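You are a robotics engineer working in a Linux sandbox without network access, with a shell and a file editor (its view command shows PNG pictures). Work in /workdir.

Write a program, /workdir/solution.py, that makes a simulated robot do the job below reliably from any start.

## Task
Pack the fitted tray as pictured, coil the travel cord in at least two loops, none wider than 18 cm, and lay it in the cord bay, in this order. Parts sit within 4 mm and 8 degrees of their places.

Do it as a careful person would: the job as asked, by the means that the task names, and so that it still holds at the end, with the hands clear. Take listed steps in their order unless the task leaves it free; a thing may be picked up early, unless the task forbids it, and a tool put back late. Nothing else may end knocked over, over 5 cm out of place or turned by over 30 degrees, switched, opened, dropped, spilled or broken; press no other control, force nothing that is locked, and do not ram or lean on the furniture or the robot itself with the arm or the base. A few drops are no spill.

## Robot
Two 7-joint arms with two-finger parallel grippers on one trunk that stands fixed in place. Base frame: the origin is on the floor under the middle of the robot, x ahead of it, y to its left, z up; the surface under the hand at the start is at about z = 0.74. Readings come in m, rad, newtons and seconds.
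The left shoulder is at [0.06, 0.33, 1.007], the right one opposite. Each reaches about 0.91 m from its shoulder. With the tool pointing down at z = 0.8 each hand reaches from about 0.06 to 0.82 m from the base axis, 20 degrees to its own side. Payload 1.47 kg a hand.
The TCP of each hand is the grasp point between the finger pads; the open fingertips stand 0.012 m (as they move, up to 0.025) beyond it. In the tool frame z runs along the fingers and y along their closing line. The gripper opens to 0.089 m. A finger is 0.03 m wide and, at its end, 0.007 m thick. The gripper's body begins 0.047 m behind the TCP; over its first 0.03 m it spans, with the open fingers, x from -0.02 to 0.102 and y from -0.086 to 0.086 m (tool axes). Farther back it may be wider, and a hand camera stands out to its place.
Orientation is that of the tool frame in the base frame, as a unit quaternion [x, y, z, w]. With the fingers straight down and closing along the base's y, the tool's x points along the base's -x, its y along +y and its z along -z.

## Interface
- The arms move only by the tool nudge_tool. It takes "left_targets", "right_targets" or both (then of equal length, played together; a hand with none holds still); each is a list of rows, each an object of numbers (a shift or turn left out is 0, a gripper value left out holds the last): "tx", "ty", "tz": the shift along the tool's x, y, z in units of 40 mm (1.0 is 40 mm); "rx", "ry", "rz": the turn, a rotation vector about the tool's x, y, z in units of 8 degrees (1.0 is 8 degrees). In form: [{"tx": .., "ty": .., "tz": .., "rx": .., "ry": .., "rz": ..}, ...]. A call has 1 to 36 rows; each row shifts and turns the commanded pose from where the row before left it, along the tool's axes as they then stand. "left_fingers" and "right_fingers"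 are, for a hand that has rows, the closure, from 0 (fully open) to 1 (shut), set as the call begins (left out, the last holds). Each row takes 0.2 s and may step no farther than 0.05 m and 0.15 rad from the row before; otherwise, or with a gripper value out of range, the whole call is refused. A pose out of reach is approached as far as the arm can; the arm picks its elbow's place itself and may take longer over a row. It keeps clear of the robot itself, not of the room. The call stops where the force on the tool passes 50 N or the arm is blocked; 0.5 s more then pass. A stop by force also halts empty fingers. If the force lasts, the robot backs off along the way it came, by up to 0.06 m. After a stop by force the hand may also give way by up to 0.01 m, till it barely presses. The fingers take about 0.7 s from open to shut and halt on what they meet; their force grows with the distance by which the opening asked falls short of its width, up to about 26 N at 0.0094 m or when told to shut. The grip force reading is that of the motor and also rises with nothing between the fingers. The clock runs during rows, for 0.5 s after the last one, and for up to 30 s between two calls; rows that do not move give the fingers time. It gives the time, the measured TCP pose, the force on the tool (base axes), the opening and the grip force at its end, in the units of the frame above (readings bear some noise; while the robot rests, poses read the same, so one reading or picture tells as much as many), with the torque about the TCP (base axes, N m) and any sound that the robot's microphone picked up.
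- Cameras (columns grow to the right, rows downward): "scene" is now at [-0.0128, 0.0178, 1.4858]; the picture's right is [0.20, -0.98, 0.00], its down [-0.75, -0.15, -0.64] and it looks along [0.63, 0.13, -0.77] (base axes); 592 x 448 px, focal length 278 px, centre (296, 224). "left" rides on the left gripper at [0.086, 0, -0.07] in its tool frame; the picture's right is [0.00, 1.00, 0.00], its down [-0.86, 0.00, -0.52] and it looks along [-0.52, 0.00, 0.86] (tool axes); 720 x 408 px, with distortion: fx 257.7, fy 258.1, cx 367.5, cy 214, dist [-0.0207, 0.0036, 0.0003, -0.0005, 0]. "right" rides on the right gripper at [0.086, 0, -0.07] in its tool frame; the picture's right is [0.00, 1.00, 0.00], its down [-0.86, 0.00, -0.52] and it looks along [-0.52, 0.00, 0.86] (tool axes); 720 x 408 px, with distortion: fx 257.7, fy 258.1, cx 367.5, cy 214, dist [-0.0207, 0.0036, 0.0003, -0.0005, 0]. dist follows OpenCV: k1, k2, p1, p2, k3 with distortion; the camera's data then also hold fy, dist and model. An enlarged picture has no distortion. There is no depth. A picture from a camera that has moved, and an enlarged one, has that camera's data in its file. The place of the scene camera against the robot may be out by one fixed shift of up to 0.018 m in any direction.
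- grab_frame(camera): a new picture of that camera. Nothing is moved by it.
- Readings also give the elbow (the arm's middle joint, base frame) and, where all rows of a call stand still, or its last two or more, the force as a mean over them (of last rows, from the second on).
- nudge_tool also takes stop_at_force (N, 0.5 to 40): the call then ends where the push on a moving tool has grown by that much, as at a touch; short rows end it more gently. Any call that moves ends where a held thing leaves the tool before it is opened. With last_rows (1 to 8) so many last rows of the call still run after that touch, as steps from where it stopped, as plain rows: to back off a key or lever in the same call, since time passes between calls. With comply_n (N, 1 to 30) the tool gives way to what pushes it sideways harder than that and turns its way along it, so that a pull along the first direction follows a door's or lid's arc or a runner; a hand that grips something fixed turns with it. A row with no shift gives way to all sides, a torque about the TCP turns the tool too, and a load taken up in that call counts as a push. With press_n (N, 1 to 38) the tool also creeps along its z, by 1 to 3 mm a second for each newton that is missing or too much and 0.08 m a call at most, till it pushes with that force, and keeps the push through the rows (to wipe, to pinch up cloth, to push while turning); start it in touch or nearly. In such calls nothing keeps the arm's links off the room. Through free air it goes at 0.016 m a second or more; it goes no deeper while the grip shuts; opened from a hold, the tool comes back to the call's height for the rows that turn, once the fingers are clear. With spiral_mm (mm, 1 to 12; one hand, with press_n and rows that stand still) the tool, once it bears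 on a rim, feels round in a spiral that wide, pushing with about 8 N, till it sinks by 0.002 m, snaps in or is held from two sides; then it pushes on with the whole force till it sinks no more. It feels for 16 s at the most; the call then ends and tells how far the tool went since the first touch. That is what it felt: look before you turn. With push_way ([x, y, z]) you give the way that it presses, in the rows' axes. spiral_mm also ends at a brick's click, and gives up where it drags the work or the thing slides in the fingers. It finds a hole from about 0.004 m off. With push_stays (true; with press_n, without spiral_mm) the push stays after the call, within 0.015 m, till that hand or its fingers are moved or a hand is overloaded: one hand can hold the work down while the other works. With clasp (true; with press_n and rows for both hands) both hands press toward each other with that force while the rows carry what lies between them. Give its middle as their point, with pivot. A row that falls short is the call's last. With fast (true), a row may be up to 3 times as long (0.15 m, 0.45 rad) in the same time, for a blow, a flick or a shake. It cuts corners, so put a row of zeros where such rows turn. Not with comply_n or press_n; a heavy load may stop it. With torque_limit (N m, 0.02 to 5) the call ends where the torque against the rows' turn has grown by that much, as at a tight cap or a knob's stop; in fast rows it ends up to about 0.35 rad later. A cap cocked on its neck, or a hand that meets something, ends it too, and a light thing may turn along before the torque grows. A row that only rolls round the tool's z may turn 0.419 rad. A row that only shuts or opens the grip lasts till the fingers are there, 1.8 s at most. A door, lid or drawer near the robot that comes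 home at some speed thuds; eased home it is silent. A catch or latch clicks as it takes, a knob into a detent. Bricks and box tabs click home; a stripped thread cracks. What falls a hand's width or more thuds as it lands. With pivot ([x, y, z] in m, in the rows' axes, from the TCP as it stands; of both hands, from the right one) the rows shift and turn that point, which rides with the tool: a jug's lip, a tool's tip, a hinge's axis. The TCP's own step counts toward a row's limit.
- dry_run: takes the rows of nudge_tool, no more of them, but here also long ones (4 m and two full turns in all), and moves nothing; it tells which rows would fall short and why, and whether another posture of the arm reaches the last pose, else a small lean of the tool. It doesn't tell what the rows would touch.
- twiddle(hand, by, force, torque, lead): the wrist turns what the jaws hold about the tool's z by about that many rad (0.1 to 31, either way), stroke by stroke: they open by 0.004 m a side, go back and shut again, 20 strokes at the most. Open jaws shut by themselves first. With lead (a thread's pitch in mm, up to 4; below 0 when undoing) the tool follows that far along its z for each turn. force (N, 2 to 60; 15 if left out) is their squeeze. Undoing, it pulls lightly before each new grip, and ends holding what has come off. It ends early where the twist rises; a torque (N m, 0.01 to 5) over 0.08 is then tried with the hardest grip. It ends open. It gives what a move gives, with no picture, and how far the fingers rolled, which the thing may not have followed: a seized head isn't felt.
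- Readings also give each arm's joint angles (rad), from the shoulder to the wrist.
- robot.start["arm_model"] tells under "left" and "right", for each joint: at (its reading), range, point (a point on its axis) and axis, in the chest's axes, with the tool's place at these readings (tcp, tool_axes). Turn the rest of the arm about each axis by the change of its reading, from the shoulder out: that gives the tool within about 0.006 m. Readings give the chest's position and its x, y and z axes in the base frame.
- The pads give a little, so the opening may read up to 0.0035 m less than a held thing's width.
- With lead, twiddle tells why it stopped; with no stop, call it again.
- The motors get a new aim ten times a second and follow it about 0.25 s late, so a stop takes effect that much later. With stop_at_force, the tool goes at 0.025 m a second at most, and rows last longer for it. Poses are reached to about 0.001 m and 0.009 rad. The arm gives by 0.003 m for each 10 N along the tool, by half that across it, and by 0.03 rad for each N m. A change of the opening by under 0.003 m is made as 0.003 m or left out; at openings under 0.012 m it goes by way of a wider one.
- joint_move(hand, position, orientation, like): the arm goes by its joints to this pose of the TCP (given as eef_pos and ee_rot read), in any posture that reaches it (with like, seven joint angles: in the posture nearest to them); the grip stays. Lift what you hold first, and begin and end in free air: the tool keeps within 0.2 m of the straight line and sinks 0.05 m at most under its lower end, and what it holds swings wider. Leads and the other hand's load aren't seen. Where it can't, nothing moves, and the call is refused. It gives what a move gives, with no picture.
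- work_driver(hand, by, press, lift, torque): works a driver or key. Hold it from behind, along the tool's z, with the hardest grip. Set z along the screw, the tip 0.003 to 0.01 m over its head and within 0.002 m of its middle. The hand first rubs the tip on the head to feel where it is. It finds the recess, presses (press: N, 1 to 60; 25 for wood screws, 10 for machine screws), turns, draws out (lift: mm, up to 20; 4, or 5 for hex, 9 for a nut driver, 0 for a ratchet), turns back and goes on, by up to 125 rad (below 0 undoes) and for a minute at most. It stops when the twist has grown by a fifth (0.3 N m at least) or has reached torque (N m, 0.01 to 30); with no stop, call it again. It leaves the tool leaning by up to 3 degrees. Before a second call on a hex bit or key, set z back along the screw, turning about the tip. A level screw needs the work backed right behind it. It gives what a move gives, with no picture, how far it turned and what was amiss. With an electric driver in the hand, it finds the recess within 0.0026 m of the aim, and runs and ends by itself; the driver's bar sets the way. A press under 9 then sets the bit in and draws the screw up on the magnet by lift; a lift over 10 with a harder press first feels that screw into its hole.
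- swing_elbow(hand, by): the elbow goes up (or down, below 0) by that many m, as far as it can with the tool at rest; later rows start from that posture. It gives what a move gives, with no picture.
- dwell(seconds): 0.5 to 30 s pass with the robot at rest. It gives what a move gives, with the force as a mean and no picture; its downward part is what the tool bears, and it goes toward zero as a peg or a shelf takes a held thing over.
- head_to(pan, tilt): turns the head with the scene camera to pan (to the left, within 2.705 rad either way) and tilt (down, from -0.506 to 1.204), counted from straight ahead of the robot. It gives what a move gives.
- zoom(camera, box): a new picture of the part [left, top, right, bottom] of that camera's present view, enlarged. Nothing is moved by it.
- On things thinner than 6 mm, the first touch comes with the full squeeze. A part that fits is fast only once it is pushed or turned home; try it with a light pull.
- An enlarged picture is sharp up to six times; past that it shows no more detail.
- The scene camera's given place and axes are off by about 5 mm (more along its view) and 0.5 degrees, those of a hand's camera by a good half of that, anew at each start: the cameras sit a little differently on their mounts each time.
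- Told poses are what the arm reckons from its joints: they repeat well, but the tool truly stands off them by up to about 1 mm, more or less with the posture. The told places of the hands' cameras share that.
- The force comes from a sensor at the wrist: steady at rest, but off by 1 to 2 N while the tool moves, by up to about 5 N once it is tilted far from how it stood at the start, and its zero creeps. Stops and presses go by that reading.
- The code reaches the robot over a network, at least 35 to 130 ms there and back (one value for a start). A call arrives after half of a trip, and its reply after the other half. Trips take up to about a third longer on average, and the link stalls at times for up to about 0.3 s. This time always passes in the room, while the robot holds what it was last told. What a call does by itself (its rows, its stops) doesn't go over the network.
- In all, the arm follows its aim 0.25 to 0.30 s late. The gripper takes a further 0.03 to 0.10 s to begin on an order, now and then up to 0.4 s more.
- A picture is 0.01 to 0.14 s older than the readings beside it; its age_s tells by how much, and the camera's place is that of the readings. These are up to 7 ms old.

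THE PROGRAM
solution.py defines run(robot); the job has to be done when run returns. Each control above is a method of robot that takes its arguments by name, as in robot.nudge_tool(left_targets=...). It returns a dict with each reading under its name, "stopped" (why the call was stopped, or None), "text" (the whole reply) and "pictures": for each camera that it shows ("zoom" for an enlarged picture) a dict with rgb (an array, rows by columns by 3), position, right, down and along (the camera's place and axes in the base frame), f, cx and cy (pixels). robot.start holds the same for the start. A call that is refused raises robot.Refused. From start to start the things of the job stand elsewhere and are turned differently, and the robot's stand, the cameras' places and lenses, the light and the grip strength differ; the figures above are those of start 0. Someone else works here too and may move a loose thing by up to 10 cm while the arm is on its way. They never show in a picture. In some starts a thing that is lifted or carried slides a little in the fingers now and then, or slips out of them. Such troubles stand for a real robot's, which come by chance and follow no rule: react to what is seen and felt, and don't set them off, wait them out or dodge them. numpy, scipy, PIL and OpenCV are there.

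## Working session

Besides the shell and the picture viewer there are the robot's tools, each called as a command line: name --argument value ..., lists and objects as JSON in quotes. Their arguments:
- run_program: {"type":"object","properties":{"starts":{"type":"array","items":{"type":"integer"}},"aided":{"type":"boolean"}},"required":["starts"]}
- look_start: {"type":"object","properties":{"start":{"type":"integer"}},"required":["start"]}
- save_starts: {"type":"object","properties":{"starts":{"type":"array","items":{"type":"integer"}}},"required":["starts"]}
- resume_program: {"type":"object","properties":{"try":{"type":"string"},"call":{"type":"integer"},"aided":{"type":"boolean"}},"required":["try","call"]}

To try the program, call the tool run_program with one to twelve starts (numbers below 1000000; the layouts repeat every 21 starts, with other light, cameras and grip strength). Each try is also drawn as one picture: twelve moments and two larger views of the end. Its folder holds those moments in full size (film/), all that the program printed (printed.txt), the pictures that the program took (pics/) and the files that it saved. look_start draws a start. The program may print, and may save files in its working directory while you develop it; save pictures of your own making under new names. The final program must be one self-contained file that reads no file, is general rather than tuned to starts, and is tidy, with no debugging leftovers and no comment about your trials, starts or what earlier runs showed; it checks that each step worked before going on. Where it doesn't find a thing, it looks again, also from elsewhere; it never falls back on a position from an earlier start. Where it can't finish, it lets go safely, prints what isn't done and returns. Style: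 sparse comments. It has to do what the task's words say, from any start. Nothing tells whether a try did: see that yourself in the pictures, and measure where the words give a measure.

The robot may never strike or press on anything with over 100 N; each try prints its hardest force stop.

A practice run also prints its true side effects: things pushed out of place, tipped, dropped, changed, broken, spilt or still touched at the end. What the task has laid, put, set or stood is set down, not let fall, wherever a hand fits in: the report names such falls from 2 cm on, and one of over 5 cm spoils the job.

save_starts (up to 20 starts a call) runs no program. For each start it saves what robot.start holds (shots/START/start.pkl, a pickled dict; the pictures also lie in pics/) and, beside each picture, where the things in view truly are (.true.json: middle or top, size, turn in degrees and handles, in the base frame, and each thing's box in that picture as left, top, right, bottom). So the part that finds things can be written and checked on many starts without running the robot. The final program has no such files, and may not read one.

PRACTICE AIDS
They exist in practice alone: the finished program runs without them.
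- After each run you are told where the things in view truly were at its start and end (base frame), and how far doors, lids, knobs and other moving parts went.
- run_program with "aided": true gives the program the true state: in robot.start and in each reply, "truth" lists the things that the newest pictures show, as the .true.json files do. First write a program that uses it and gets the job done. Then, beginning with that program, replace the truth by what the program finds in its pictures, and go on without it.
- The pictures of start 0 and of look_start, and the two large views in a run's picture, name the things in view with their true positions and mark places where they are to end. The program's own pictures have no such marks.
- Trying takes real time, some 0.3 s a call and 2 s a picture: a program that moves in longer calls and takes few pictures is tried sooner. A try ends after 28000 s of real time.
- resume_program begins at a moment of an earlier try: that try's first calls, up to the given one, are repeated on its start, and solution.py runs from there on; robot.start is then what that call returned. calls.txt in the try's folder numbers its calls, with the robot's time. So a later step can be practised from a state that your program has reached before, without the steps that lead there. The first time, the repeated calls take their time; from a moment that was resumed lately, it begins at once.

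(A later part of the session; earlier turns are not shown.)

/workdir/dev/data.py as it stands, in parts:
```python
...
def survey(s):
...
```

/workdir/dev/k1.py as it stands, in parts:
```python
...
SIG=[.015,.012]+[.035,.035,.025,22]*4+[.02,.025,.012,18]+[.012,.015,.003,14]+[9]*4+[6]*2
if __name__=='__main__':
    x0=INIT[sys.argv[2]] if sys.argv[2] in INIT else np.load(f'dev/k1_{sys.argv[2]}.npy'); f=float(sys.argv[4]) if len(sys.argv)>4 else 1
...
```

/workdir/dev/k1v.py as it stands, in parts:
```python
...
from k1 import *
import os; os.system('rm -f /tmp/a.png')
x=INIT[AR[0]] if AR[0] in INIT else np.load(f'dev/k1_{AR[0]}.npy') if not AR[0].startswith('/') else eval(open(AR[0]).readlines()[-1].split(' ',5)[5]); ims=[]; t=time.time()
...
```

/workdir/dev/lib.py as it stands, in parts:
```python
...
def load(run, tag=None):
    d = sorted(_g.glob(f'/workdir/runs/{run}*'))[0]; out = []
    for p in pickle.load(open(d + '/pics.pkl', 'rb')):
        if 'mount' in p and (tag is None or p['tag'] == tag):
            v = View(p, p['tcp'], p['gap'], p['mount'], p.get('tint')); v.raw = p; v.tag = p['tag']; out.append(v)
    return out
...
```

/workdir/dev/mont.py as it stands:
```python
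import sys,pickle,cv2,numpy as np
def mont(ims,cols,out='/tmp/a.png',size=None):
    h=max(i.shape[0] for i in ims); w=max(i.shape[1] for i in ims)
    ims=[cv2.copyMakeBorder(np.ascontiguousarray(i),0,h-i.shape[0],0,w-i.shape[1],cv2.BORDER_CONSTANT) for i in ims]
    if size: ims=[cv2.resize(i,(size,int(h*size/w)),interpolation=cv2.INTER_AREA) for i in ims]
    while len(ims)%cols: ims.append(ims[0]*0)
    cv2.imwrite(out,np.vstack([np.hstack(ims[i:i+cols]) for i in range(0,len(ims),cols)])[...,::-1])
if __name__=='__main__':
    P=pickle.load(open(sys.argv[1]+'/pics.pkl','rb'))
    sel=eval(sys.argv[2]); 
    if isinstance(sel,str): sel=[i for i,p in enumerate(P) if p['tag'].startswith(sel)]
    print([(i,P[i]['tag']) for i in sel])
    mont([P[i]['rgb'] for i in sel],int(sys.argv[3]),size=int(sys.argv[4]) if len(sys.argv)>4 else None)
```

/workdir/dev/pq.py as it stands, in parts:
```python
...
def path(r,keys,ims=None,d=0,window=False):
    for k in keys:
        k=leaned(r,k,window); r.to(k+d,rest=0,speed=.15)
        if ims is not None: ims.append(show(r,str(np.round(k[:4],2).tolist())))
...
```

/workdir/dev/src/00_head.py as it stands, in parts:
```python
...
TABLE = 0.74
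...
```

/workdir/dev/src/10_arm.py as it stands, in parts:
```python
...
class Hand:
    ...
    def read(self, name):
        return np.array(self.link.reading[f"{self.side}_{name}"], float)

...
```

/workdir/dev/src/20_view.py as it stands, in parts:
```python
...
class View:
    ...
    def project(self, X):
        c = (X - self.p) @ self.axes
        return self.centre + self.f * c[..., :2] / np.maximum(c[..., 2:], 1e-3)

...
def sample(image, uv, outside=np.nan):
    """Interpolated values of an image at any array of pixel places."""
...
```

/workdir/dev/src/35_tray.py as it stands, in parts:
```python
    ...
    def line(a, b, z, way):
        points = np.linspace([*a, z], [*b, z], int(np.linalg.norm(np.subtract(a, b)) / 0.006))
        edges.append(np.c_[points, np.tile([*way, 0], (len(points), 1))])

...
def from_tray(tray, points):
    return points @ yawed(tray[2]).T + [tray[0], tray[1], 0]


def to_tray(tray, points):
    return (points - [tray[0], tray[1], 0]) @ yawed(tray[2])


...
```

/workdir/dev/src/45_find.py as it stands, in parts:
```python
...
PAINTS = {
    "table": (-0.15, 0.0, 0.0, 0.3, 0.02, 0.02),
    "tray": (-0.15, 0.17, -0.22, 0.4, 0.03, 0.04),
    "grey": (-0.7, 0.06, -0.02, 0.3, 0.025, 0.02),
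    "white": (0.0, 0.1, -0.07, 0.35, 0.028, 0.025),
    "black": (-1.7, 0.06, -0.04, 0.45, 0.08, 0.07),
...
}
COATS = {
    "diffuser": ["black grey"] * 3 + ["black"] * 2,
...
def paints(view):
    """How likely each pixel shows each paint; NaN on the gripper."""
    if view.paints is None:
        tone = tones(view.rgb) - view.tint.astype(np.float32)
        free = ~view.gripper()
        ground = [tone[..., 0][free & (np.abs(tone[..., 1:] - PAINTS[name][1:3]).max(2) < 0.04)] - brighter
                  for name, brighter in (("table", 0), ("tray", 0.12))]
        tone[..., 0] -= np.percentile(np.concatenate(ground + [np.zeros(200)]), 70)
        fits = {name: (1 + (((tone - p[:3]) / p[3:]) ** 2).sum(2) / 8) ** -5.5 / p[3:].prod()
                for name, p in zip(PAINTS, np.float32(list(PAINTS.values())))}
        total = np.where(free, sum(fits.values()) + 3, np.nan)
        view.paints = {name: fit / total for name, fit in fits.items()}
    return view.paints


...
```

```bash
cd /workdir; cat dev/t_col.py; echo ------; cat dev/t_find.py; echo -----; cat dev/lib.py dev/data.py; ls runs
```

```text
from lib import *; import glob as _g
for run in ('017','018'):
    d=_g.glob(f'runs/{run}*')[0]; tray,parts=pickle.load(open(d+'/room.pkl','rb')); V=load(run,'END')[:5]
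    for name,T in parts.items():
        A=[]
        for v in V:
            tone=tones(v.rgb)-v.tint; P=placed(name,T); P=P[3:8] if name=='dryer' else P[:2] if name=='brush' else P[:1] if name=='spray' else P
            m=v.cover([p.mean(0)+.75*(p-p.mean(0)) for p in P])&~v.gripper()&~v.cover([p for o,U in parts.items() if o!=name for p in placed(o,U)]); A.append(tone[m])
        A=np.concatenate(A); print(run,name,len(A),*[np.percentile(A[:,k],[10,50,90]).round(2) for k in range(3)],'like',round(float(likeness(name,T,V)),2))
    A=np.concatenate([(tones(v.rgb)-v.tint)[v.cover([from_tray(tray,box_points((-.11,.03),(-.17,-.03),[FLOOR]))])&~v.gripper()] for v in V]); print('bay',*[np.percentile(A[:,k],[10,50,90]).round(2) for k in range(3)])
------
from data import *
for s in eval(sys.argv[1]):
    V,tray,P,sh=survey(s); o=f'{s} '
    for n in NAMES:
        W=[v for v in V if v.tag in ('D' if n=='dryer' else 'P')]
        sp=box_points(np.arange(.3,1.0,.005),np.arange(.2,.55,.005) if n=='dryer' else np.arange(-.62,-.05,.005),[TABLE]); t=time.time()
        T,sc=find(n,W,sp); t=time.time()-t
        d=(T[:3,3]-P[n][:3,3])*1000; e=np.degrees(wrap(rotvec(T[:3,:3]@P[n][:3,:3].T)[2],PERIODS[n])) if n in PERIODS else 0
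        bad=np.linalg.norm(d)>3 or abs(e)>6
        o+=f'{n[:3]} {sc:.2f}'+(f' !!({d[0]:.0f},{d[1]:.0f},{e:.0f})' if bad else '')
        if len(sys.argv)>2: o+='/%.2f'%find(n,W,sp[np.linalg.norm((sp-P[n][:3,3])[:,:2],axis=1)>(.09 if n in('brush','dryer') else .045)])[1]
        o+=f' {t:.1f}s| '
    print(o,flush=True)
-----
import glob as _g, os as _o
for _f in sorted(_g.glob('/workdir/dev/src/*.py')): exec(compile(open(_f).read(), _f, 'exec'))
import pickle, time, sys
from mont import mont
np.set_printoptions(precision=4, suppress=True, linewidth=200)
def load(run, tag=None):
    d = sorted(_g.glob(f'/workdir/runs/{run}*'))[0]; out = []
    for p in pickle.load(open(d + '/pics.pkl', 'rb')):
        if 'mount' in p and (tag is None or p['tag'] == tag):
            v = View(p, p['tcp'], p['gap'], p['mount'], p.get('tint')); v.raw = p; v.tag = p['tag']; out.append(v)
    return out
def dots(v, X, col=(255, 0, 0), im=None, r=1.2):
    im = np.ascontiguousarray(v.raw['rgb']).copy() if im is None else im
    for u in v.project(np.reshape(X, (-1, 3))):
        if np.abs(u).max() < 5e3: cv2.circle(im, tuple(np.round(u * 16).astype(int)), int(r * 16), col, -1, cv2.LINE_AA, 4)
    return im
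def fakestart():
    return pickle.load(open('/workdir/shots/0/start.pkl', 'rb'))
def log(*a): pass
from lib import *
import json,os
NAMES={'diffuser':'diffuser bowl','nozzle':'styling nozzle','adapter':'plug adapter','spray':'heat spray','cap':'heat spray cap','brush':'round brush','dryer':'blue travel dryer','plug':'travel dryer plug'}
class H:
    def __init__(s): s.mount=np.zeros(6)
def survey(s):
    from layouts import truth
    V=load(f'014_start{s}'); f=f'/tmp/cal{s}.pkl'; L,R=H(),H(); hands=[L if v.tag in 'LD' else R for v in V]
    if not os.path.exists(f):
        for v in V: v.place(np.zeros(6))
        tray,sh=fit_tray(V,spot_tray(V[0]),hands=hands); pickle.dump((tray,L.mount,R.mount,sh),open(f,'wb'))
    tray,L.mount,R.mount,sh=pickle.load(open(f,'rb'))
    for v,h in zip(V,hands): v.place(h.mount)
    for h in (L,R):
        W=[v for v,k in zip(V,hands) if k is h]; t=table_tint(W,tray)
        for v in W: v.tint=t
    T=truth(s); T.update(json.load(open(f'/workdir/runs/014_start{s}/truth.json'))); P={}
    for n,k in NAMES.items():
        t=T[k]; P[n]=frame(vec(*t['centre'][:2],TABLE),yawed(np.radians(t['yaw'])))
    P['dryer']=frame(vec(tray[0]+.028,tray[1]+.393,.782),turn([.24,.14,-.022])); P['plug']=frame(P['plug'][:3,3]+[0,0,.009],yawed(-np.pi/2))
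    return V,tray,P,sh
002_start1
003_start0
004_start0
005_start0
006_start0
007_start0
008_start0
009_start0
010_start0
011_start0
012_start0
013_start0
014_start0
014_start1
014_start10
014_start11
014_start2
014_start3
014_start4
014_start5
014_start6
014_start7
014_start8
014_start9
015_start0
016_start0
017_start0
018_start1
019_start1
020_start1
021_start1
022_start1
023_start1
024_start1
025_start1
026_start1
```

```bash
cd /workdir; python3 - <<'E'
p='dev/src/45_find.py'; s=open(p).read()
s=s.replace('''COATS = {''','''# The tray throws warm light on what stands in it.
WARMED = {"grey": (0, 0.045, -0.025), "white": (0, 0.035, -0.04), "black": (0, 0.085, -0.065)}
COATS = {''')
s=s.replace('''        fits = {name: (1 + (((tone - p[:3]) / p[3:]) ** 2).sum(2) / 8) ** -5.5 / p[3:].prod()
                for name, p in zip(PAINTS, np.float32(list(PAINTS.values())))}
''','''
        def fit(name, shift=0):
            middle, spread = np.float32(PAINTS[name]).reshape(2, 3)
            return (1 + (((tone - middle - np.float32(shift)) / spread) ** 2).sum(2) / 8) ** -5.5 / spread.prod()

        fits = {name: 0.6 * fit(name) + 0.4 * fit(name, WARMED[name]) if name in WARMED else fit(name) for name in PAINTS}
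''')
s=s.replace("view.paints = {name: fit / total for name, fit in fits.items()}","view.paints = {name: fits[name] / total for name in fits}")
open(p,'w').write(s)
E
python3 dev/t_col.py; python3 dev/t_find.py "range(0,12,2)" x; tail -3 /tmp/k1a.log
```

```text
017 diffuser 11938 [-2.55 -1.53 -0.96] [0.09 0.15 0.18] [-0.2  -0.11 -0.  ] like 0.66
017 nozzle 6789 [-1.5  -0.84 -0.53] [0.08 0.11 0.14] [-0.13 -0.04 -0.02] like 0.64
017 adapter 5200 [-0.57  0.26  0.44] [0.12 0.13 0.16] [-0.17 -0.1  -0.09] like 0.56
017 spray 2121 [-0.87 -0.52 -0.19] [0.22 0.31 0.69] [-0.13 -0.09  0.07] like 0.54
017 cap 1218 [-0.13 -0.09  0.12] [0.72 0.73 0.74] [0.16 0.17 0.18] like 0.91
017 brush 3454 [-0.87 -0.43 -0.17] [0.36 0.4  0.42] [-0.5  -0.45 -0.37] like 0.88
017 dryer 20052 [-0.98 -0.66 -0.4 ] [-0.39 -0.29 -0.08] [0.27 0.42 0.46] like 0.75
bay [-0.29  0.06  0.32] [0.16 0.17 0.18] [-0.23 -0.21 -0.19]
018 diffuser 11863 [-2.49 -1.57 -1.08] [0.09 0.14 0.18] [-0.19 -0.1  -0.01] like 0.71
018 nozzle 6426 [-1.46 -0.84 -0.64] [0.09 0.1  0.13] [-0.1  -0.04 -0.02] like 0.67
018 adapter 4906 [-0.52  0.22  0.35] [0.13 0.14 0.16] [-0.16 -0.1  -0.09] like 0.61
018 spray 2117 [-0.87 -0.45 -0.19] [0.18 0.29 0.65] [-0.14 -0.11  0.04] like 0.52
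018 cap 1281 [-0.11 -0.08  0.  ] [0.72 0.73 0.74] [0.17 0.17 0.18] like 0.91
018 brush 3551 [-0.77 -0.42 -0.24] [0.37 0.41 0.43] [-0.49 -0.44 -0.37] like 0.88
018 dryer 20080 [-1.02 -0.69 -0.47] [-0.39 -0.29 -0.1 ] [0.3  0.42 0.45] like 0.74
bay [-0.26  0.02  0.21] [0.16 0.17 0.18] [-0.22 -0.2  -0.19]
0 dif 0.63/0.12 1.3s| noz 0.74/0.28 1.4s| ada 0.64/0.38 0.9s| spr 0.58/0.33 0.4s| cap 0.62/0.31 0.3s| bru 0.63/0.13 1.0s| dry 0.66/0.66 1.9s| plu 0.56/0.27 1.4s| 
2 dif 0.64/0.11 1.3s| noz 0.70/0.24 1.6s| ada 0.80/0.36 0.9s| spr 0.63/0.30 0.5s| cap 0.85/0.30 0.4s| bru 0.67/0.09 1.2s| dry 0.64/0.64 1.8s| plu 0.49/0.27 0.9s| 
4 dif 0.64/0.11 1.3s| noz 0.53/0.25 1.2s| ada 0.66/0.36 1.0s| spr 0.59/0.30 0.4s| cap 0.68/0.22 0.4s| bru 0.50/0.08 1.0s| dry 0.59/0.59 1.7s| plu 0.38/0.25 1.2s| 
6 dif 0.65/0.12 1.3s| noz 0.76/0.27 1.2s| ada 0.84/0.41 0.7s| spr 0.77/0.31 0.5s| cap 0.83/0.34 0.3s| bru 0.75/0.08 1.1s| dry 0.66/0.66 1.8s| plu 0.65/0.25 1.4s| 
8 dif 0.84/0.14 1.2s| noz 0.83/0.25 1.2s| ada 0.84/0.37 0.8s| spr 0.71/0.34 0.4s| cap 0.83/0.34 0.3s| bru 0.78/0.07 0.9s| dry 0.62/0.62 1.8s| plu 0.58/0.27 1.2s| 
10 dif 0.72/0.12 1.4s| noz 0.71/0.29 1.4s| ada 0.78/0.46 1.0s| spr 0.62/0.35 0.4s| cap 0.75/0.27 0.4s| bru 0.69/0.12 0.9s| dry 0.60/0.60 1.7s| plu 0.58/0.27 1.4s| 
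12 18.37 40.42 s 0.79 [0.618, 0.052, 0.632, -0.148, 0.903, 91.717, 0.642, 0.044, 0.872, 103.731, 0.568, 0.122, 0.895, 187.36, 0.512, 0.09, 0.885, 205.44, 0.494, 0.079, 0.816, 336.835, 0.547, -0.042, 0.781, 338.884, 8.258, -9.828, 16.919, -9.68, -4.504, -4.715]
13 19.1 46.5 s 0.79 [0.625, 0.055, 0.638, -0.146, 0.905, 82.158, 0.653, 0.047, 0.875, 106.808, 0.58, 0.123, 0.899, 184.164, 0.488, 0.083, 0.901, 192.306, 0.501, 0.078, 0.815, 336.756, 0.549, -0.046, 0.779, 341.604, 9.88, -13.126, 17.549, -8.655, -5.346, -4.079]
14 22.05 43.24 s 0.82 [0.631, 0.058, 0.659, -0.148, 0.895, 75.9, 0.661, 0.046, 0.892, 106.345, 0.568, 0.126, 0.907, 196.478, 0.487, 0.091, 0.907, 196.803, 0.506, 0.084, 0.814, 338.395, 0.547, -0.043, 0.777, 343.697, 11.074, -12.317, 15.546, -11.112, 0.585, -7.83]
```

```bash
cd /workdir; grep -n -i -E "carried|down|first|second|gripped|seated|plan|push" runs/018_start1/printed.txt | cut -c1-190; grep -n -i "left the" runs/01[78]*/printed.txt | cut -c1-300; ls runs/018_start1
```

```text
15:seated? diffuser [ -13.3 -344.3   -5. ] 0.0 #16
16:plan diffuser right 0.1 tilt 12 spin 15 [0.6348 0.1581 0.745 ] #16
18:gripped diffuser right 0.0508 0.051 [-0.3702  0.0751  0.0447] 27.6 #17
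19:first [-0.2 -0.2 -1.3] [ 0.  -3.2 -0. ] 0.75 #18
20:carried None lift 0.036 0.0508 [ 0.1  0.  -0.5] #18
21:second [ 0.653  -0.0171  0.2582] [-0.   1.2  0. ] 0.78 #19
22:down None [ 0.2485  0.3462 -0.0997] [-0.5 -0.3  1. ] #19
25:seated? diffuser [0.2302 0.5339 0.    ] 0.0 #21
31:seated? nozzle [ 141.4 -428.    -5. ] -9.9 #25
32:plan nozzle right 2.11 tilt 30 spin 10 [0.5862 0.0119 0.745 ] #25
34:gripped nozzle right 0.0525 0.056 [-0.4941 -0.8077 -0.7836] 27.9 #26
35:first [2.1 0.3 0.3] [-0.   2.2  0. ] 0.68 #27
36:carried None lift 0.051 0.0525 [0.4 0.1 0. ] #27
37:second [-2.3 -0.4  1.2] [ 0.     -0.6788 -0.    ] 0.76 #28
38:down None [0.8521 0.784  0.001 ] [ 1.  -0.9  2.6] #28
41:seated? nozzle [-128.  -247.3    0. ] -0.6 #30
42:plan nozzle left 0.5 tilt 24 spin 1 [0.7153 0.2602 0.745 ] #30
44:gripped nozzle left 0.0557 0.056 [0.1197 0.0055 0.1902] 28.1 #31
45:first [ 0.3529 -0.2935 -0.5076] [-0.     -0.4163 -0.    ] 0.76 #32
46:carried None lift 0.036 0.0557 [ 0.5 -0.3 -0.7] #32
47:second [ 0.2261  0.0516 -0.1964] [0.     0.0569 0.    ] 0.73 #33
48:down None [-0.1651  0.1567  0.    ] [-0.4 -0.5  2.7] #33
51:seated? nozzle [0.7795 0.6502 0.    ] 0.2 #35
56:seated? adapter [-240.7 -499.1   -5. ] -75.6 #39
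57:plan adapter left 1.29 tilt 18 spin 76 [0.7147 0.195  0.745 ] #39
59:gripped adapter left 0.038 0.038 [-0.3026  0.5692  0.7982] 27.8 #40
60:first [-0.9229 -0.0451 -0.5821] [-0.  -2.2  0. ] 0.91 #41
61:carried None lift 0.04 0.038 [-0.1 -0.2 -0.8] #41
62:second [-0.6 -0.1  2.1] [-0.  -1.7  0. ] 0.78 #42
63:down None [ 0.6 -0.7  1.2] [-0.7 -0.1  2.8] #42
66:seated? adapter [ 0.2819 -0.7597 -0.    ] 0.5 #44
70:seated? spray [ -34.5 -492.8   -5. ] 0.0 #48
71:plan spray right 0.87 tilt 24 spin 60 [0.7147 0.1379 0.745 ] #48
73:gripped spray right 0.0273 0.028 [0.1657 0.6109 0.7049] 28.3 #49
74:first [-0.4397 -0.059  -0.7986] [-0.     -0.5753  0.    ] 0.67 #50
75:carried None lift 0.036 0.0273 [ 0.5  0.2 -0.2] #50
76:second [-0.0792  0.0775  0.1849] [ 0.      0.2151 -0.    ] 0.68 #51
77:down None [-0.3209  0.0765  0.0021] [0.5 0.5 3.2] #51
80:seated? spray [-0.8786 -0.5164  0.    ] 0.0 #53
83:seated? cap [ -80.5 -410.5  -54.3] 0.0 #57
84:plan cap left 1.42 tilt 36 spin 30 [0.7135 0.1375 0.7943] #57
86:gripped cap left 0.0275 0.028 [-0.8538  0.2531  0.2744] 27.8 #58
87:first [-2.5 -0.   2.1] [ 0.  -1.3 -0. ] 0.87 #59
88:carried None lift 0.036 0.0275 [ 0.  -1.2 -0.2] #59
89:second [ 2.  -0.1 -2.1] [0.  2.6 0. ] 0.61 #60
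90:down None [ 0.5 -0.1  2.1] [ 0.  -0.5  3.2] #60
91:push 8 [ 1.5 -0.1  0.6] [-0.9 -0.2  9. ]  #60
92:push 15 [ 3.3 -1.2  0.6] [-2.3 -0.4 15.3]  #60
93:push 24 [ 5.5 -1.4  0.4] [-1.8 -0.2 19.7]  #60
96:seated? cap [2.  0.3 0. ] 0.0 #62
98:seated? brush [  45.2 -231.2   -5. ] 0.0 #66
99:plan brush right 1.08 tilt 12 spin 0 [0.7092 0.0135 0.745 ] #66
101:gripped brush right 0.0157 0.016 [ 0.9333  0.4388 -0.5558] 27.5 #67
102:first [-0.1371 -0.3723 -0.1142] [ 0.     -0.7671  0.    ] 0.72 #68
103:carried None lift 0.037 0.0157 [-0.2  0.4 -0.2] #68
104:second [-0.0406  0.0544  0.0612] [ 0.     -0.0146  0.    ] 0.74 #69
105:down None [0.7121 0.5816 0.5658] [0.7 0.5 2.7] #69
108:seated? brush [-0.   3.6  0. ] 0.3 #71
109:plan brush left 1.39 tilt 4 spin 0 [0.7098 0.0134 0.745 ] #71
111:gripped brush left 0.0159 0.016 [-0.5002 -0.0642  0.2219] 28.1 #72
112:first [ 1.7  0.2 -5.7] [-0.   3.2 -0. ] 0.63 #73
113:carried stopped in row 4 (..the held thing left the tool; the commanded p lift 0.036 0.0 [ 0.  -0.2 -0.5] #73
114:second [-0.7 -2.2  0.8] [-0.  -1.3 -0. ] 0.61 #74
115:down stopped in row 5 (..the force on the tool changed by as much as w [ 0.7 -0.1 14.8] [-0.1  0.   0.4] #74
118:seated? brush [2.6 3.3 0. ] 0.5 #76
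119:plan brush left 1.39 tilt 4 spin -1 [0.7096 0.0135 0.745 ] #76
123:seated? brush [2.6 0.7 0. ] 0.6 #78
125:seated? dryer [138.  254.3 -13.9] -1.3 #80
126:plan dryer left 0.13 tilt 16 spin 1 [0.5139 0.2501 0.781 ] #80
128:gripped dryer left 0.036 0.0357 [ 0.8242 -0.6312  0.3322] 28.0 #81
129:first [ 2.3 -1.6 -2.9] [ 0.     -0.7206  0.    ] 0.56 #82
130:carried None lift 0.053 0.036 [ 0.1  0.  -3.3] #82
131:second [ 0.8  0.1 -1.1] [ 0.     -0.4007 -0.    ] 0.57 #83
132:down stopped in row 9 (..the force on the tool changed by as much as w [-0.1 -0.1  5.1] [-0.2  0.2 -3.3] #83
135:seated? dryer [ 1.  -2.8  0. ] 1.4 #85
runs/018_start1/printed.txt:113:carried stopped in row 4 (..the held thing left the tool; the commanded p lift 0.036 0.0 [ 0.  -0.2 -0.5] #73
calls.txt
film
film.png
pics
pics.pkl
printed.txt
room.pkl
solution.py
```

```bash
cd /workdir; ls shots/0 shots/0/pics start0/pics; python3 - <<'E'
import json,glob
for f in glob.glob('shots/0/pics/*scene*.true.json'):
    for t in json.load(open(f)): print(t) if not isinstance(t,str) else print(t, json.load(open(f))[t])
E
tail -30 runs/018_start1/printed.txt | cut -c1-400
```

```text
shots/0:
pics
start.pkl

shots/0/pics:
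000_left.json
000_left.png
000_left.true.json
000_right.json
000_right.png
000_right.true.json
000_scene.json
000_scene.png
000_scene.true.json

start0/pics:
000_left.json
000_left.png
000_right.json
000_right.png
000_scene.json
000_scene.png
time_s 0.0
things [{'name': 'blue travel dryer', 'centre': [0.731, 0.453, 0.761], 'size': [0.174, 0.072, 0.162], 'yaw': -92.0, 'tilt': 98, 'foot_top_z': [0.694, 0.827], 'box': [201, 165, 244, 201]}, {'name': 'diffuser bowl', 'centre': [0.6, -0.26, 0.768], 'size': [0.08, 0.08, 0.056], 'yaw': -70.0, 'tilt': 0, 'foot_top_z': [0.74, 0.796], 'box': [404, 227, 430, 253]}, {'name': 'styling nozzle', 'centre': [0.854, -0.149, 0.767], 'size': [0.056, 0.051, 0.054], 'yaw': 129.0, 'tilt': 0, 'foot_top_z': [0.74, 0.794], 'box': [376, 176, 392, 193]}, {'name': 'plug adapter', 'centre': [0.645, -0.136, 0.76], 'size': [0.038, 0.032, 0.04], 'yaw': -63.0, 'tilt': 0, 'foot_top_z': [0.74, 0.78], 'box': [372, 217, 388, 232]}, {'name': 'heat spray', 'centre': [0.748, -0.352, 0.775], 'size': [0.028, 0.028, 0.07], 'yaw': 129.0, 'tilt': 0, 'foot_top_z': [0.74, 0.81]}, {'name': 'round brush', 'centre': [0.758, -0.195, 0.755], 'size': [0.15, 0.032, 0.032], 'yaw': -85.0, 'tilt': 15, 'foot_top_z': [0.736, 0.775], 'box': [375, 201, 408, 208]}, {'name': 'heat spray cap', 'centre': [0.511, -0.308, 0.752], 'size': [0.028, 0.028, 0.024], 'yaw': -66.0, 'tilt': 0, 'foot_top_z': [0.74, 0.764], 'box': [429, 261, 441, 273]}, {'name': 'travel cord', 'centre': [0.511, 0.258, 0.743], 'corners': [[0.465, -0.19, 0.746], [0.465, -0.19, 0.746], [0.569, 0.518, 0.742], [0.493, 0.525, 0.742]], 'top_z': 0.748, 'box': [184, 199, 395, 275]}, {'name': 'cord bay', 'top': [0.586, 0.012, 0.745], 'size': [0.168, 0.16], 'yaw': -90.0}, {'name': 'travel dryer plug', 'centre': [0.465, -0.223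, 0.748], 'size': [0.034, 0.018, 0.069], 'yaw': -180.0, 'tilt': 94, 'foot_top_z': [0.736, 0.761], 'box': [395, 271, 419, 282]}, {'name': 'lint filter', 'centre': [0.5, -0.44, 0.749], 'size': [0.049, 0.049, 0.018], 'yaw': -90.0, 'tilt': 0, 'foot_top_z': [0.74, 0.758], 'box': [470, 272, 488, 287]}, {'name': 'motor carrier', 'centre': [0.6, -0.43, 0.752], 'size': [0.061, 0.061, 0.024], 'yaw': -90.0, 'tilt': 0, 'foot_top_z': [0.74, 0.764], 'box': [460, 243, 480, 259]}, {'name': 'fitted tray', 'centre': [0.625, 0.11, 0.762], 'size': [0.376, 0.25, 0.043], 'yaw': -90.0, 'tilt': 0, 'foot_top_z': [0.74, 0.783], 'box': [248, 188, 364, 258]}, {'name': 'filter cap', 'centre': [0.5, -0.53, 0.752], 'size': [0.057, 0.057, 0.024], 'yaw': -90.0, 'tilt': 0, 'foot_top_z': [0.74, 0.764], 'box': [500, 273, 525, 293]}, {'name': 'mica sleeve', 'centre': [0.7, -0.44, 0.771], 'size': [0.048, 0.048, 0.062], 'yaw': -90.0, 'tilt': 0, 'foot_top_z': [0.74, 0.802], 'box': [459, 215, 483, 235]}]
.
.
.
.
.
.
.
.
.
.
.
.
.
.
.
.
.
.
.
.
.
.
.
.
.
.
.
.
.
```

View /workdir/runs/018_start1/film.png

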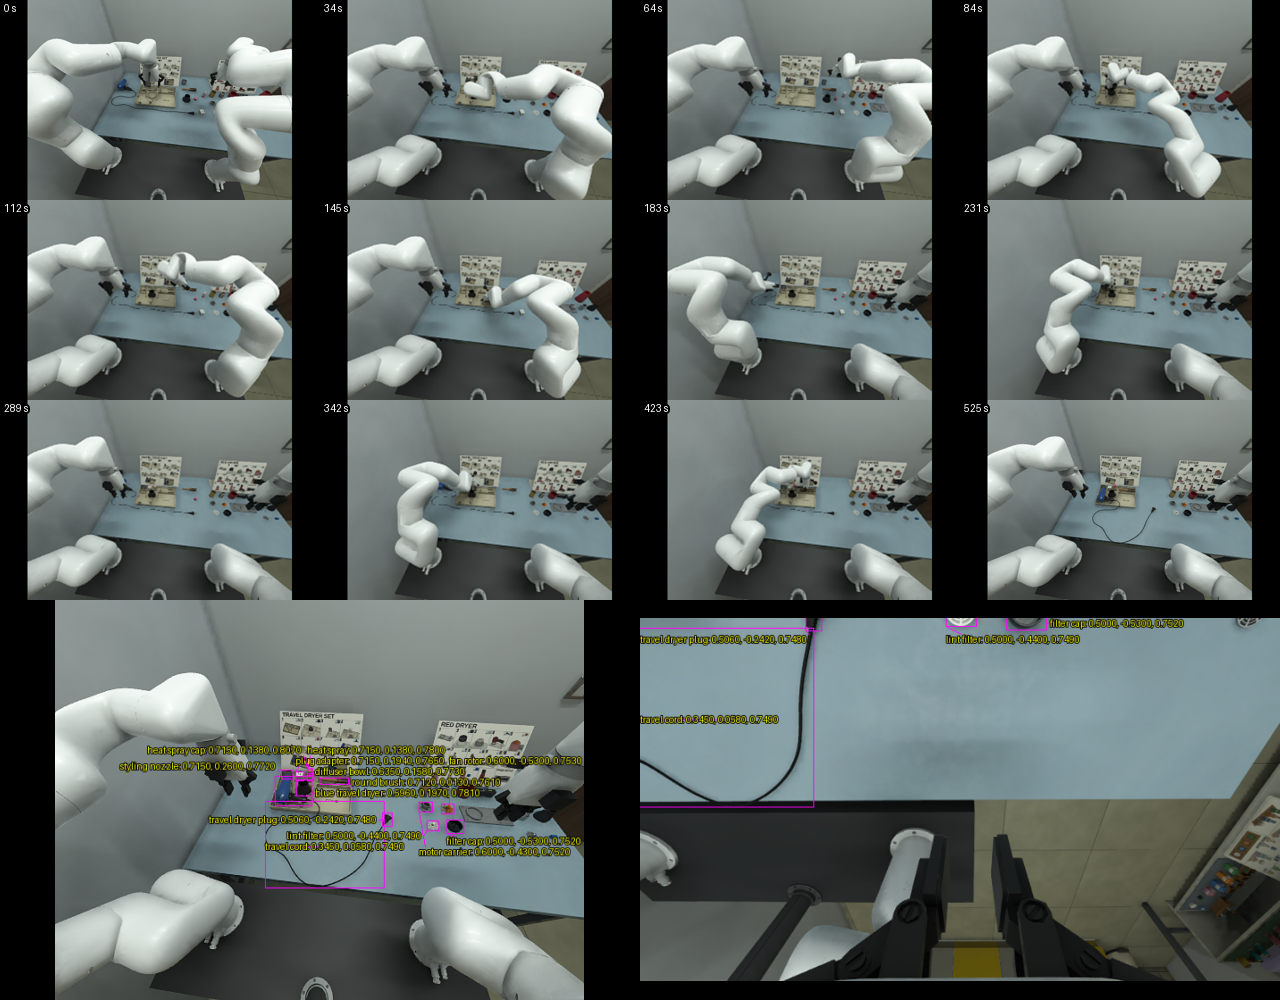

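```bash
cd /workdir; cat > dev/t_cr.py <<'E'
from data import *
V,tray,P,sh=survey(0); V=[v for v in V if v.tag in 'LR']
d='runs/018_start1'; tr2,parts=pickle.load(open(d+'/room.pkl','rb')); W=load('018','END')[:5]
def rect(v,tray,z,x0,x1,y0,y1,res=.0004):
    g=np.stack(np.meshgrid(np.arange(x1,x0,-res),np.arange(y1,y0,-res),[z],indexing='ij'),-1)[:,:,0]
    im=np.nan_to_num(sample(v.raw['rgb'].astype(np.float32),v.project(from_tray(tray,g)))); im=(im*1.2).clip(0,255).astype(np.uint8).copy()
    for x in np.arange(np.ceil(x0*100),x1*100): cv2.line(im,(0,int((x1-x/100)/res)),(8,int((x1-x/100)/res)),(255,0,0)); cv2.putText(im,str(int(x*10)),(10,int((x1-x/100)/res)+3),0,.3,(255,0,0))
    for y in np.arange(np.ceil(y0*100),y1*100): cv2.line(im,(int((y1-y/100)/res),0),(int((y1-y/100)/res),8),(255,0,0)); cv2.putText(im,str(int(y)),(int((y1-y/100)/res)-8,18),0,.3,(255,0,0))
    return im
if __name__=='__main__':
    ims=[rect(v,tray,TABLE+.024,.04,.13,-.195,0) for v in V[:6]]+[rect(v,tr2,TABLE+.021,.04,.13,-.195,0) for v in W[:3:2]]
    cv2.imwrite('/tmp/a.png',np.vstack([np.hstack(ims[i:i+2]) for i in range(0,8,2)])[...,::-1]); print([to_tray(tray,v.p).round(2) for v in V])
E
python3 dev/t_cr.py
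```

```text
[array([-0.08, -0.02,  1.18]), array([-0.06,  0.05,  1.02]), array([-0.07, -0.07,  1.02]), array([-0.06, -0.05,  1.01]), array([-0.1 , -0.02,  1.04]), array([-0.08, -0.12,  1.04])]
```

View /tmp/a.png

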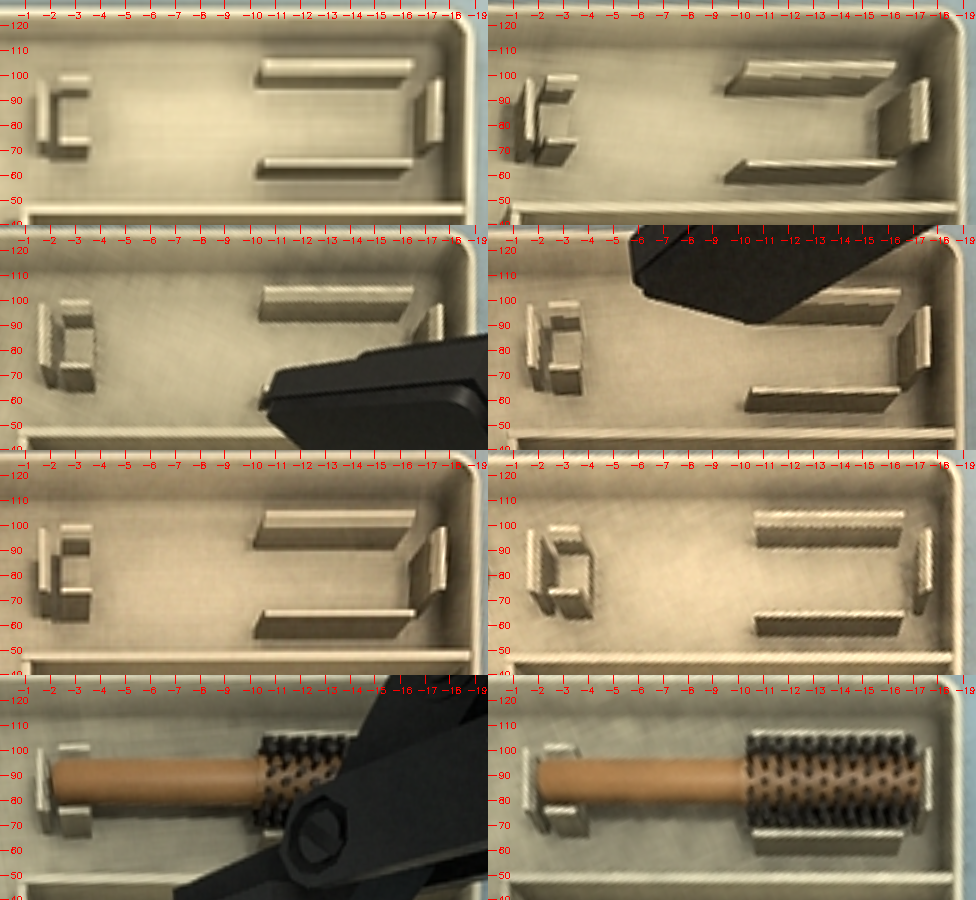

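```bash
cd /workdir; cat > /tmp/t.py <<'E'
import sys; sys.path.insert(0,'/workdir/dev')
from t_cr import *
ims=[rect(v,tray,TABLE+.043,-.13,.05,0,.195) for v in [V[i] for i in (0,1,2,4)]]+[rect(v,tr2,TABLE+.041,-.13,.05,0,.195) for v in (W[1],W[3])]
cv2.imwrite('/tmp/a.png',np.vstack([np.hstack(ims[i:i+3]) for i in range(0,6,3)])[...,::-1])
E
python3 /tmp/t.py
```

```text
(no output)
```

View /tmp/a.png

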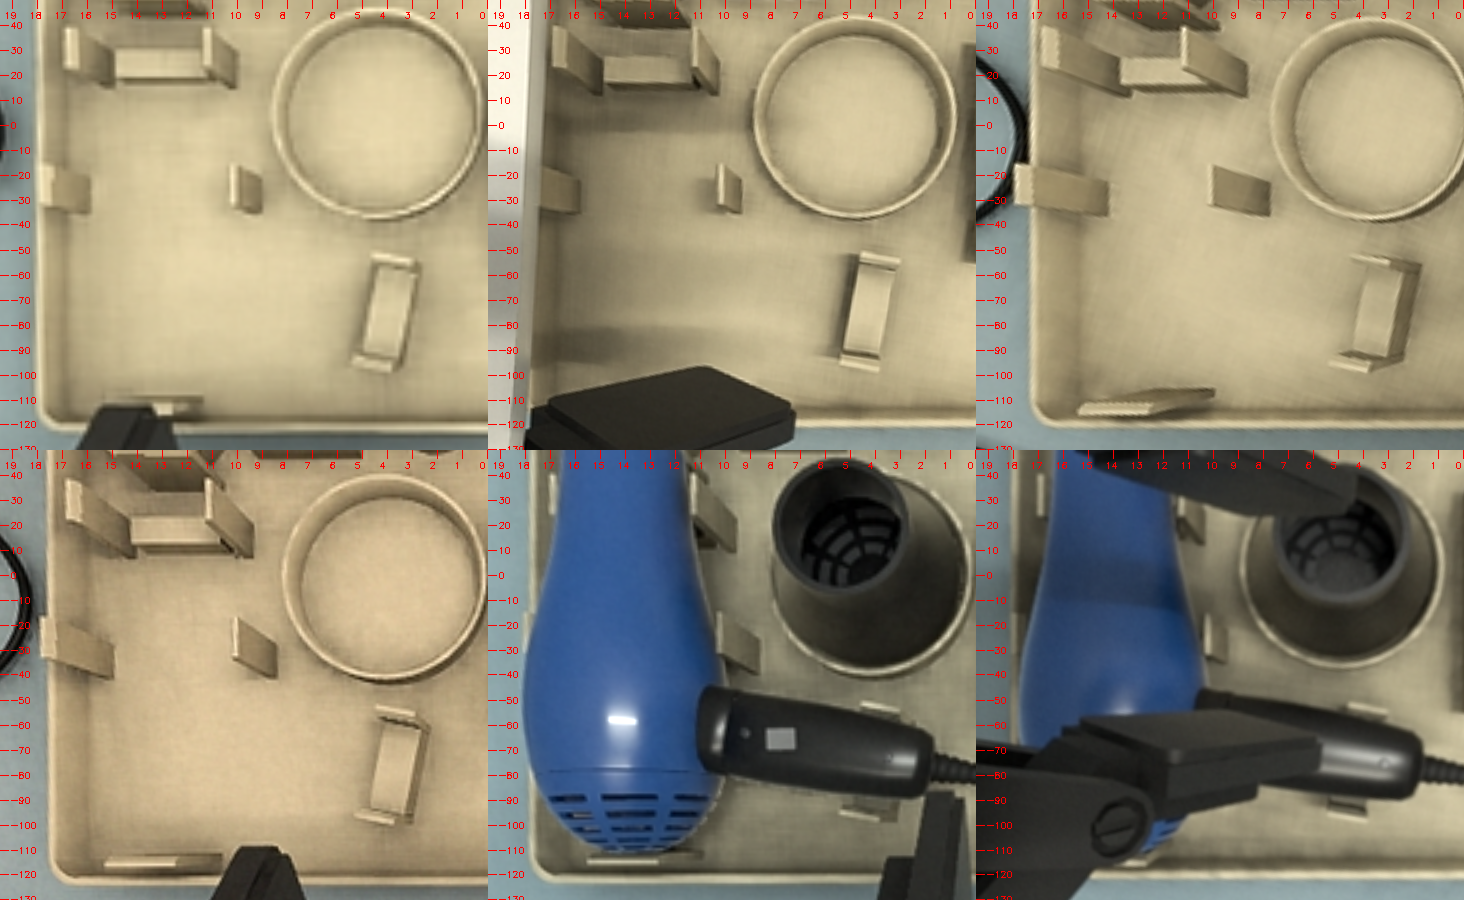

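```bash
cd /workdir; grep -E "carried|down|first|second|plan|seated" runs/017_start0/printed.txt | cut -c1-150; tail -2 /tmp/k1a.log
```

```text
seated? diffuser [ -35.1 -418.5   -5. ] 0.0 #16
plan diffuser right 0.1 tilt 12 spin 15 [0.6339 0.1582 0.745 ] #16
first [ 0.4  0.  -1.4] [ 0.  -1.9 -0. ] 0.69 #18
carried None lift 0.048 0.0504 [ 0.6 -0.1  0.1] #18
second [ 0.6767 -0.168  -0.3392] [-0.     -0.0467  0.    ] 0.76 #19
down None [-0.1157 -0.6495 -0.2939] [0.4 0.2 1.9] #19
seated? diffuser [1.  0.1 0. ] 0.0 #21
seated? nozzle [ 139.1 -408.7   -5. ] 39.2 #25
plan nozzle right 1.36 tilt 30 spin -9 [0.5845 0.0126 0.745 ] #25
first [ 0.8 -0.5  2.5] [-0.   3.5  0. ] 0.79 #27
carried None lift 0.036 0.0556 [-0.1 -0.2  0.1] #27
second [-2.2 -0.4  0.9] [-0.     -0.8237 -0.    ] 0.77 #28
down stopped in row 10 (right hand): the force on the tool changed by as much as was asked; the commanded pose now lies on the row's line, as far alon
seated? nozzle [-127.7 -247.3    0. ] 30.8 #30
plan nozzle left 1.15 tilt 30 spin -31 [0.7132 0.2606 0.745 ] #30
first [ 0.6167 -0.3262 -0.2901] [-0.     -0.1638  0.    ] 0.73 #32
carried None lift 0.036 0.0556 [ 0.1 -1.1 -0.8] #32
second [-0.211  -0.0725  0.0549] [-0.    -0.195  0.   ] 0.75 #33
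down None [ 0.1572 -0.6948 -0.301 ] [ 0.1 -0.5  1.8] #33
seated? nozzle [-0.2842  0.0741 -0.    ] 0.4 #35
seated? adapter [ -70.4 -331.2   -5. ] 30.2 #39
plan adapter right 0.19 tilt 0 spin 0 [0.5849 0.0124 0.745 ] #39
first [-2.5 -0.1  0.6] [-0.  -2.4  0. ] 0.63 #41
carried None lift 0.036 0.0381 [-0.3  0.5 -0.5] #41
second [-0.0751 -0.4142 -0.1782] [ 0.     -0.8623 -0.    ] 0.76 #42
down stopped in row 10 (right hand): the force on the tool changed by as much as was asked; the commanded pose now lies on the row's line, as far alon
seated? adapter [-129.3 -182.7    0. ] 30.3 #44
plan adapter left 0.37 tilt 0 spin -30 [0.7131 0.1954 0.745 ] #44
first [-1.  -0.1  0.9] [-0.  -1.5 -0. ] 0.76 #46
carried None lift 0.036 0.0318 [-0.2 -0.1 -0.7] #46
second [-1.9 -0.   0.3] [-0.  -2.6 -0. ] 0.79 #47
down None [-0.468   0.0457 -0.5002] [ 1.2 -0.2  2.4] #47
seated? adapter [-1.2  0.3  0. ] -0.3 #49
seated? spray [  34.6 -490.6   -5. ] 0.0 #53
plan spray right 0.96 tilt 24 spin 75 [0.7128 0.1385 0.745 ] #53
first [-0.5027 -0.3892  0.1704] [-0.     -0.0431 -0.    ] 0.71 #55
carried None lift 0.037 0.028 [0.2 0.2 0.2] #55
second [ 0.5981 -0.1802 -0.4279] [ 0.      0.0488 -0.    ] 0.69 #56
down None [0.4398 0.0021 0.8001] [-0.6  0.   3.4] #56
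seated? spray [0.9273 0.8083 0.    ] 0.0 #58
seated? cap [-204.5 -446.9  -54.3] 0.0 #62
plan cap left 0.84 tilt 18 spin 15 [0.7138 0.1396 0.7943] #62
first [-0.2716 -0.0486  0.0521] [-0.    -0.272 -0.   ] 0.79 #64
carried None lift 0.035 0.0276 [-0.1 -0.6 -0.4] #64
second [ 0.3014 -0.0808 -0.4252] [-0.    0.45  0.  ] 0.68 #65
down stopped in row 10 (left hand): the force on the tool changed by as much as was asked; the commanded pose now lies on the row's line, as far along
seated? cap [1.2 0.5 0. ] 0.0 #67
seated? brush [  46.4 -208.2   -5. ] 4.6 #71
plan brush right 1.08 tilt 12 spin -5 [0.7085 0.0141 0.745 ] #71
first [-0.0162 -0.6967  0.1592] [0.     0.4803 0.    ] 0.68 #73
carried None lift 0.037 0.0161 [-0.1  0.  -0.2] #73
second [ 0.0936 -0.0565 -0.475 ] [ 0.      0.1249 -0.    ] 0.72 #74
down None [ 0.5163  0.1563 -0.2412] [-0.6  0.1  2.2] #74
seated? brush [0.4353 0.8995 0.    ] 0.5 #76
seated? dryer [140.1 253.9 -13.9] -1.3 #78
plan dryer left 0.13 tilt 16 spin 1 [0.5109 0.2506 0.781 ] #78
first [ 1.8 -1.3 -1.9] [ 0.     -0.3509 -0.    ] 0.56 #80
carried None lift 0.048 0.036 [-0.1 -0.2 -3.5] #80
second [-0.5  0.3  2.8] [-0.   4.2 -0. ] 0.67 #81
down stopped in row 10 (left hand): the force on the tool changed by as much as was asked; the commanded pose now lies on the row's line, as far along
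seated? dryer [ 1.2 -3.7  0. ] 1.7 #83
plan dryer left 0.39 tilt 0 spin -2 [0.5113 0.2506 0.781 ] #83
first [ 0.1067 -0.6065  0.362 ] [ 0.     -0.1733 -0.    ] 0.7 #85
carried None lift 0.047 0.036 [ 0.2 -0.1 -3.6] #85
second [ 0.2302  0.0577 -0.4199] [-0.      0.0618 -0.    ] 0.69 #86
down None [ 0.2 -1.1  0.1] [ 0.9 -0.3 -0.2] #86
seated? dryer [ 0.5 -2.  -0. ] 0.3 #88
18 10.54 54.07 s 0.84 [0.612, 0.063, 0.636, -0.129, 0.9, 91.029, 0.677, 0.045, 0.869, 67.736, 0.588, 0.09, 0.893, 196.422, 0.487, 0.068, 0.894, 195.027, 0.507, 0.078, 0.824, 343.728, 0.555, -0.042, 0.774, 337.316, -0.443, -5.449, 12.322, -4.213, 5.207, -3.199]
19 20.31 43.99 s 0.81 [0.616, 0.058, 0.639, -0.12, 0.894, 85.532, 0.657, 0.047, 0.879, 67.345, 0.582, 0.09, 0.89, 202.456, 0.498, 0.058, 0.898, 191.093, 0.502, 0.084, 0.818, 335.194, 0.549, -0.046, 0.774, 332.79, -0.252, -4.867, 14.112, -7.2, 6.411, -0.798]
```

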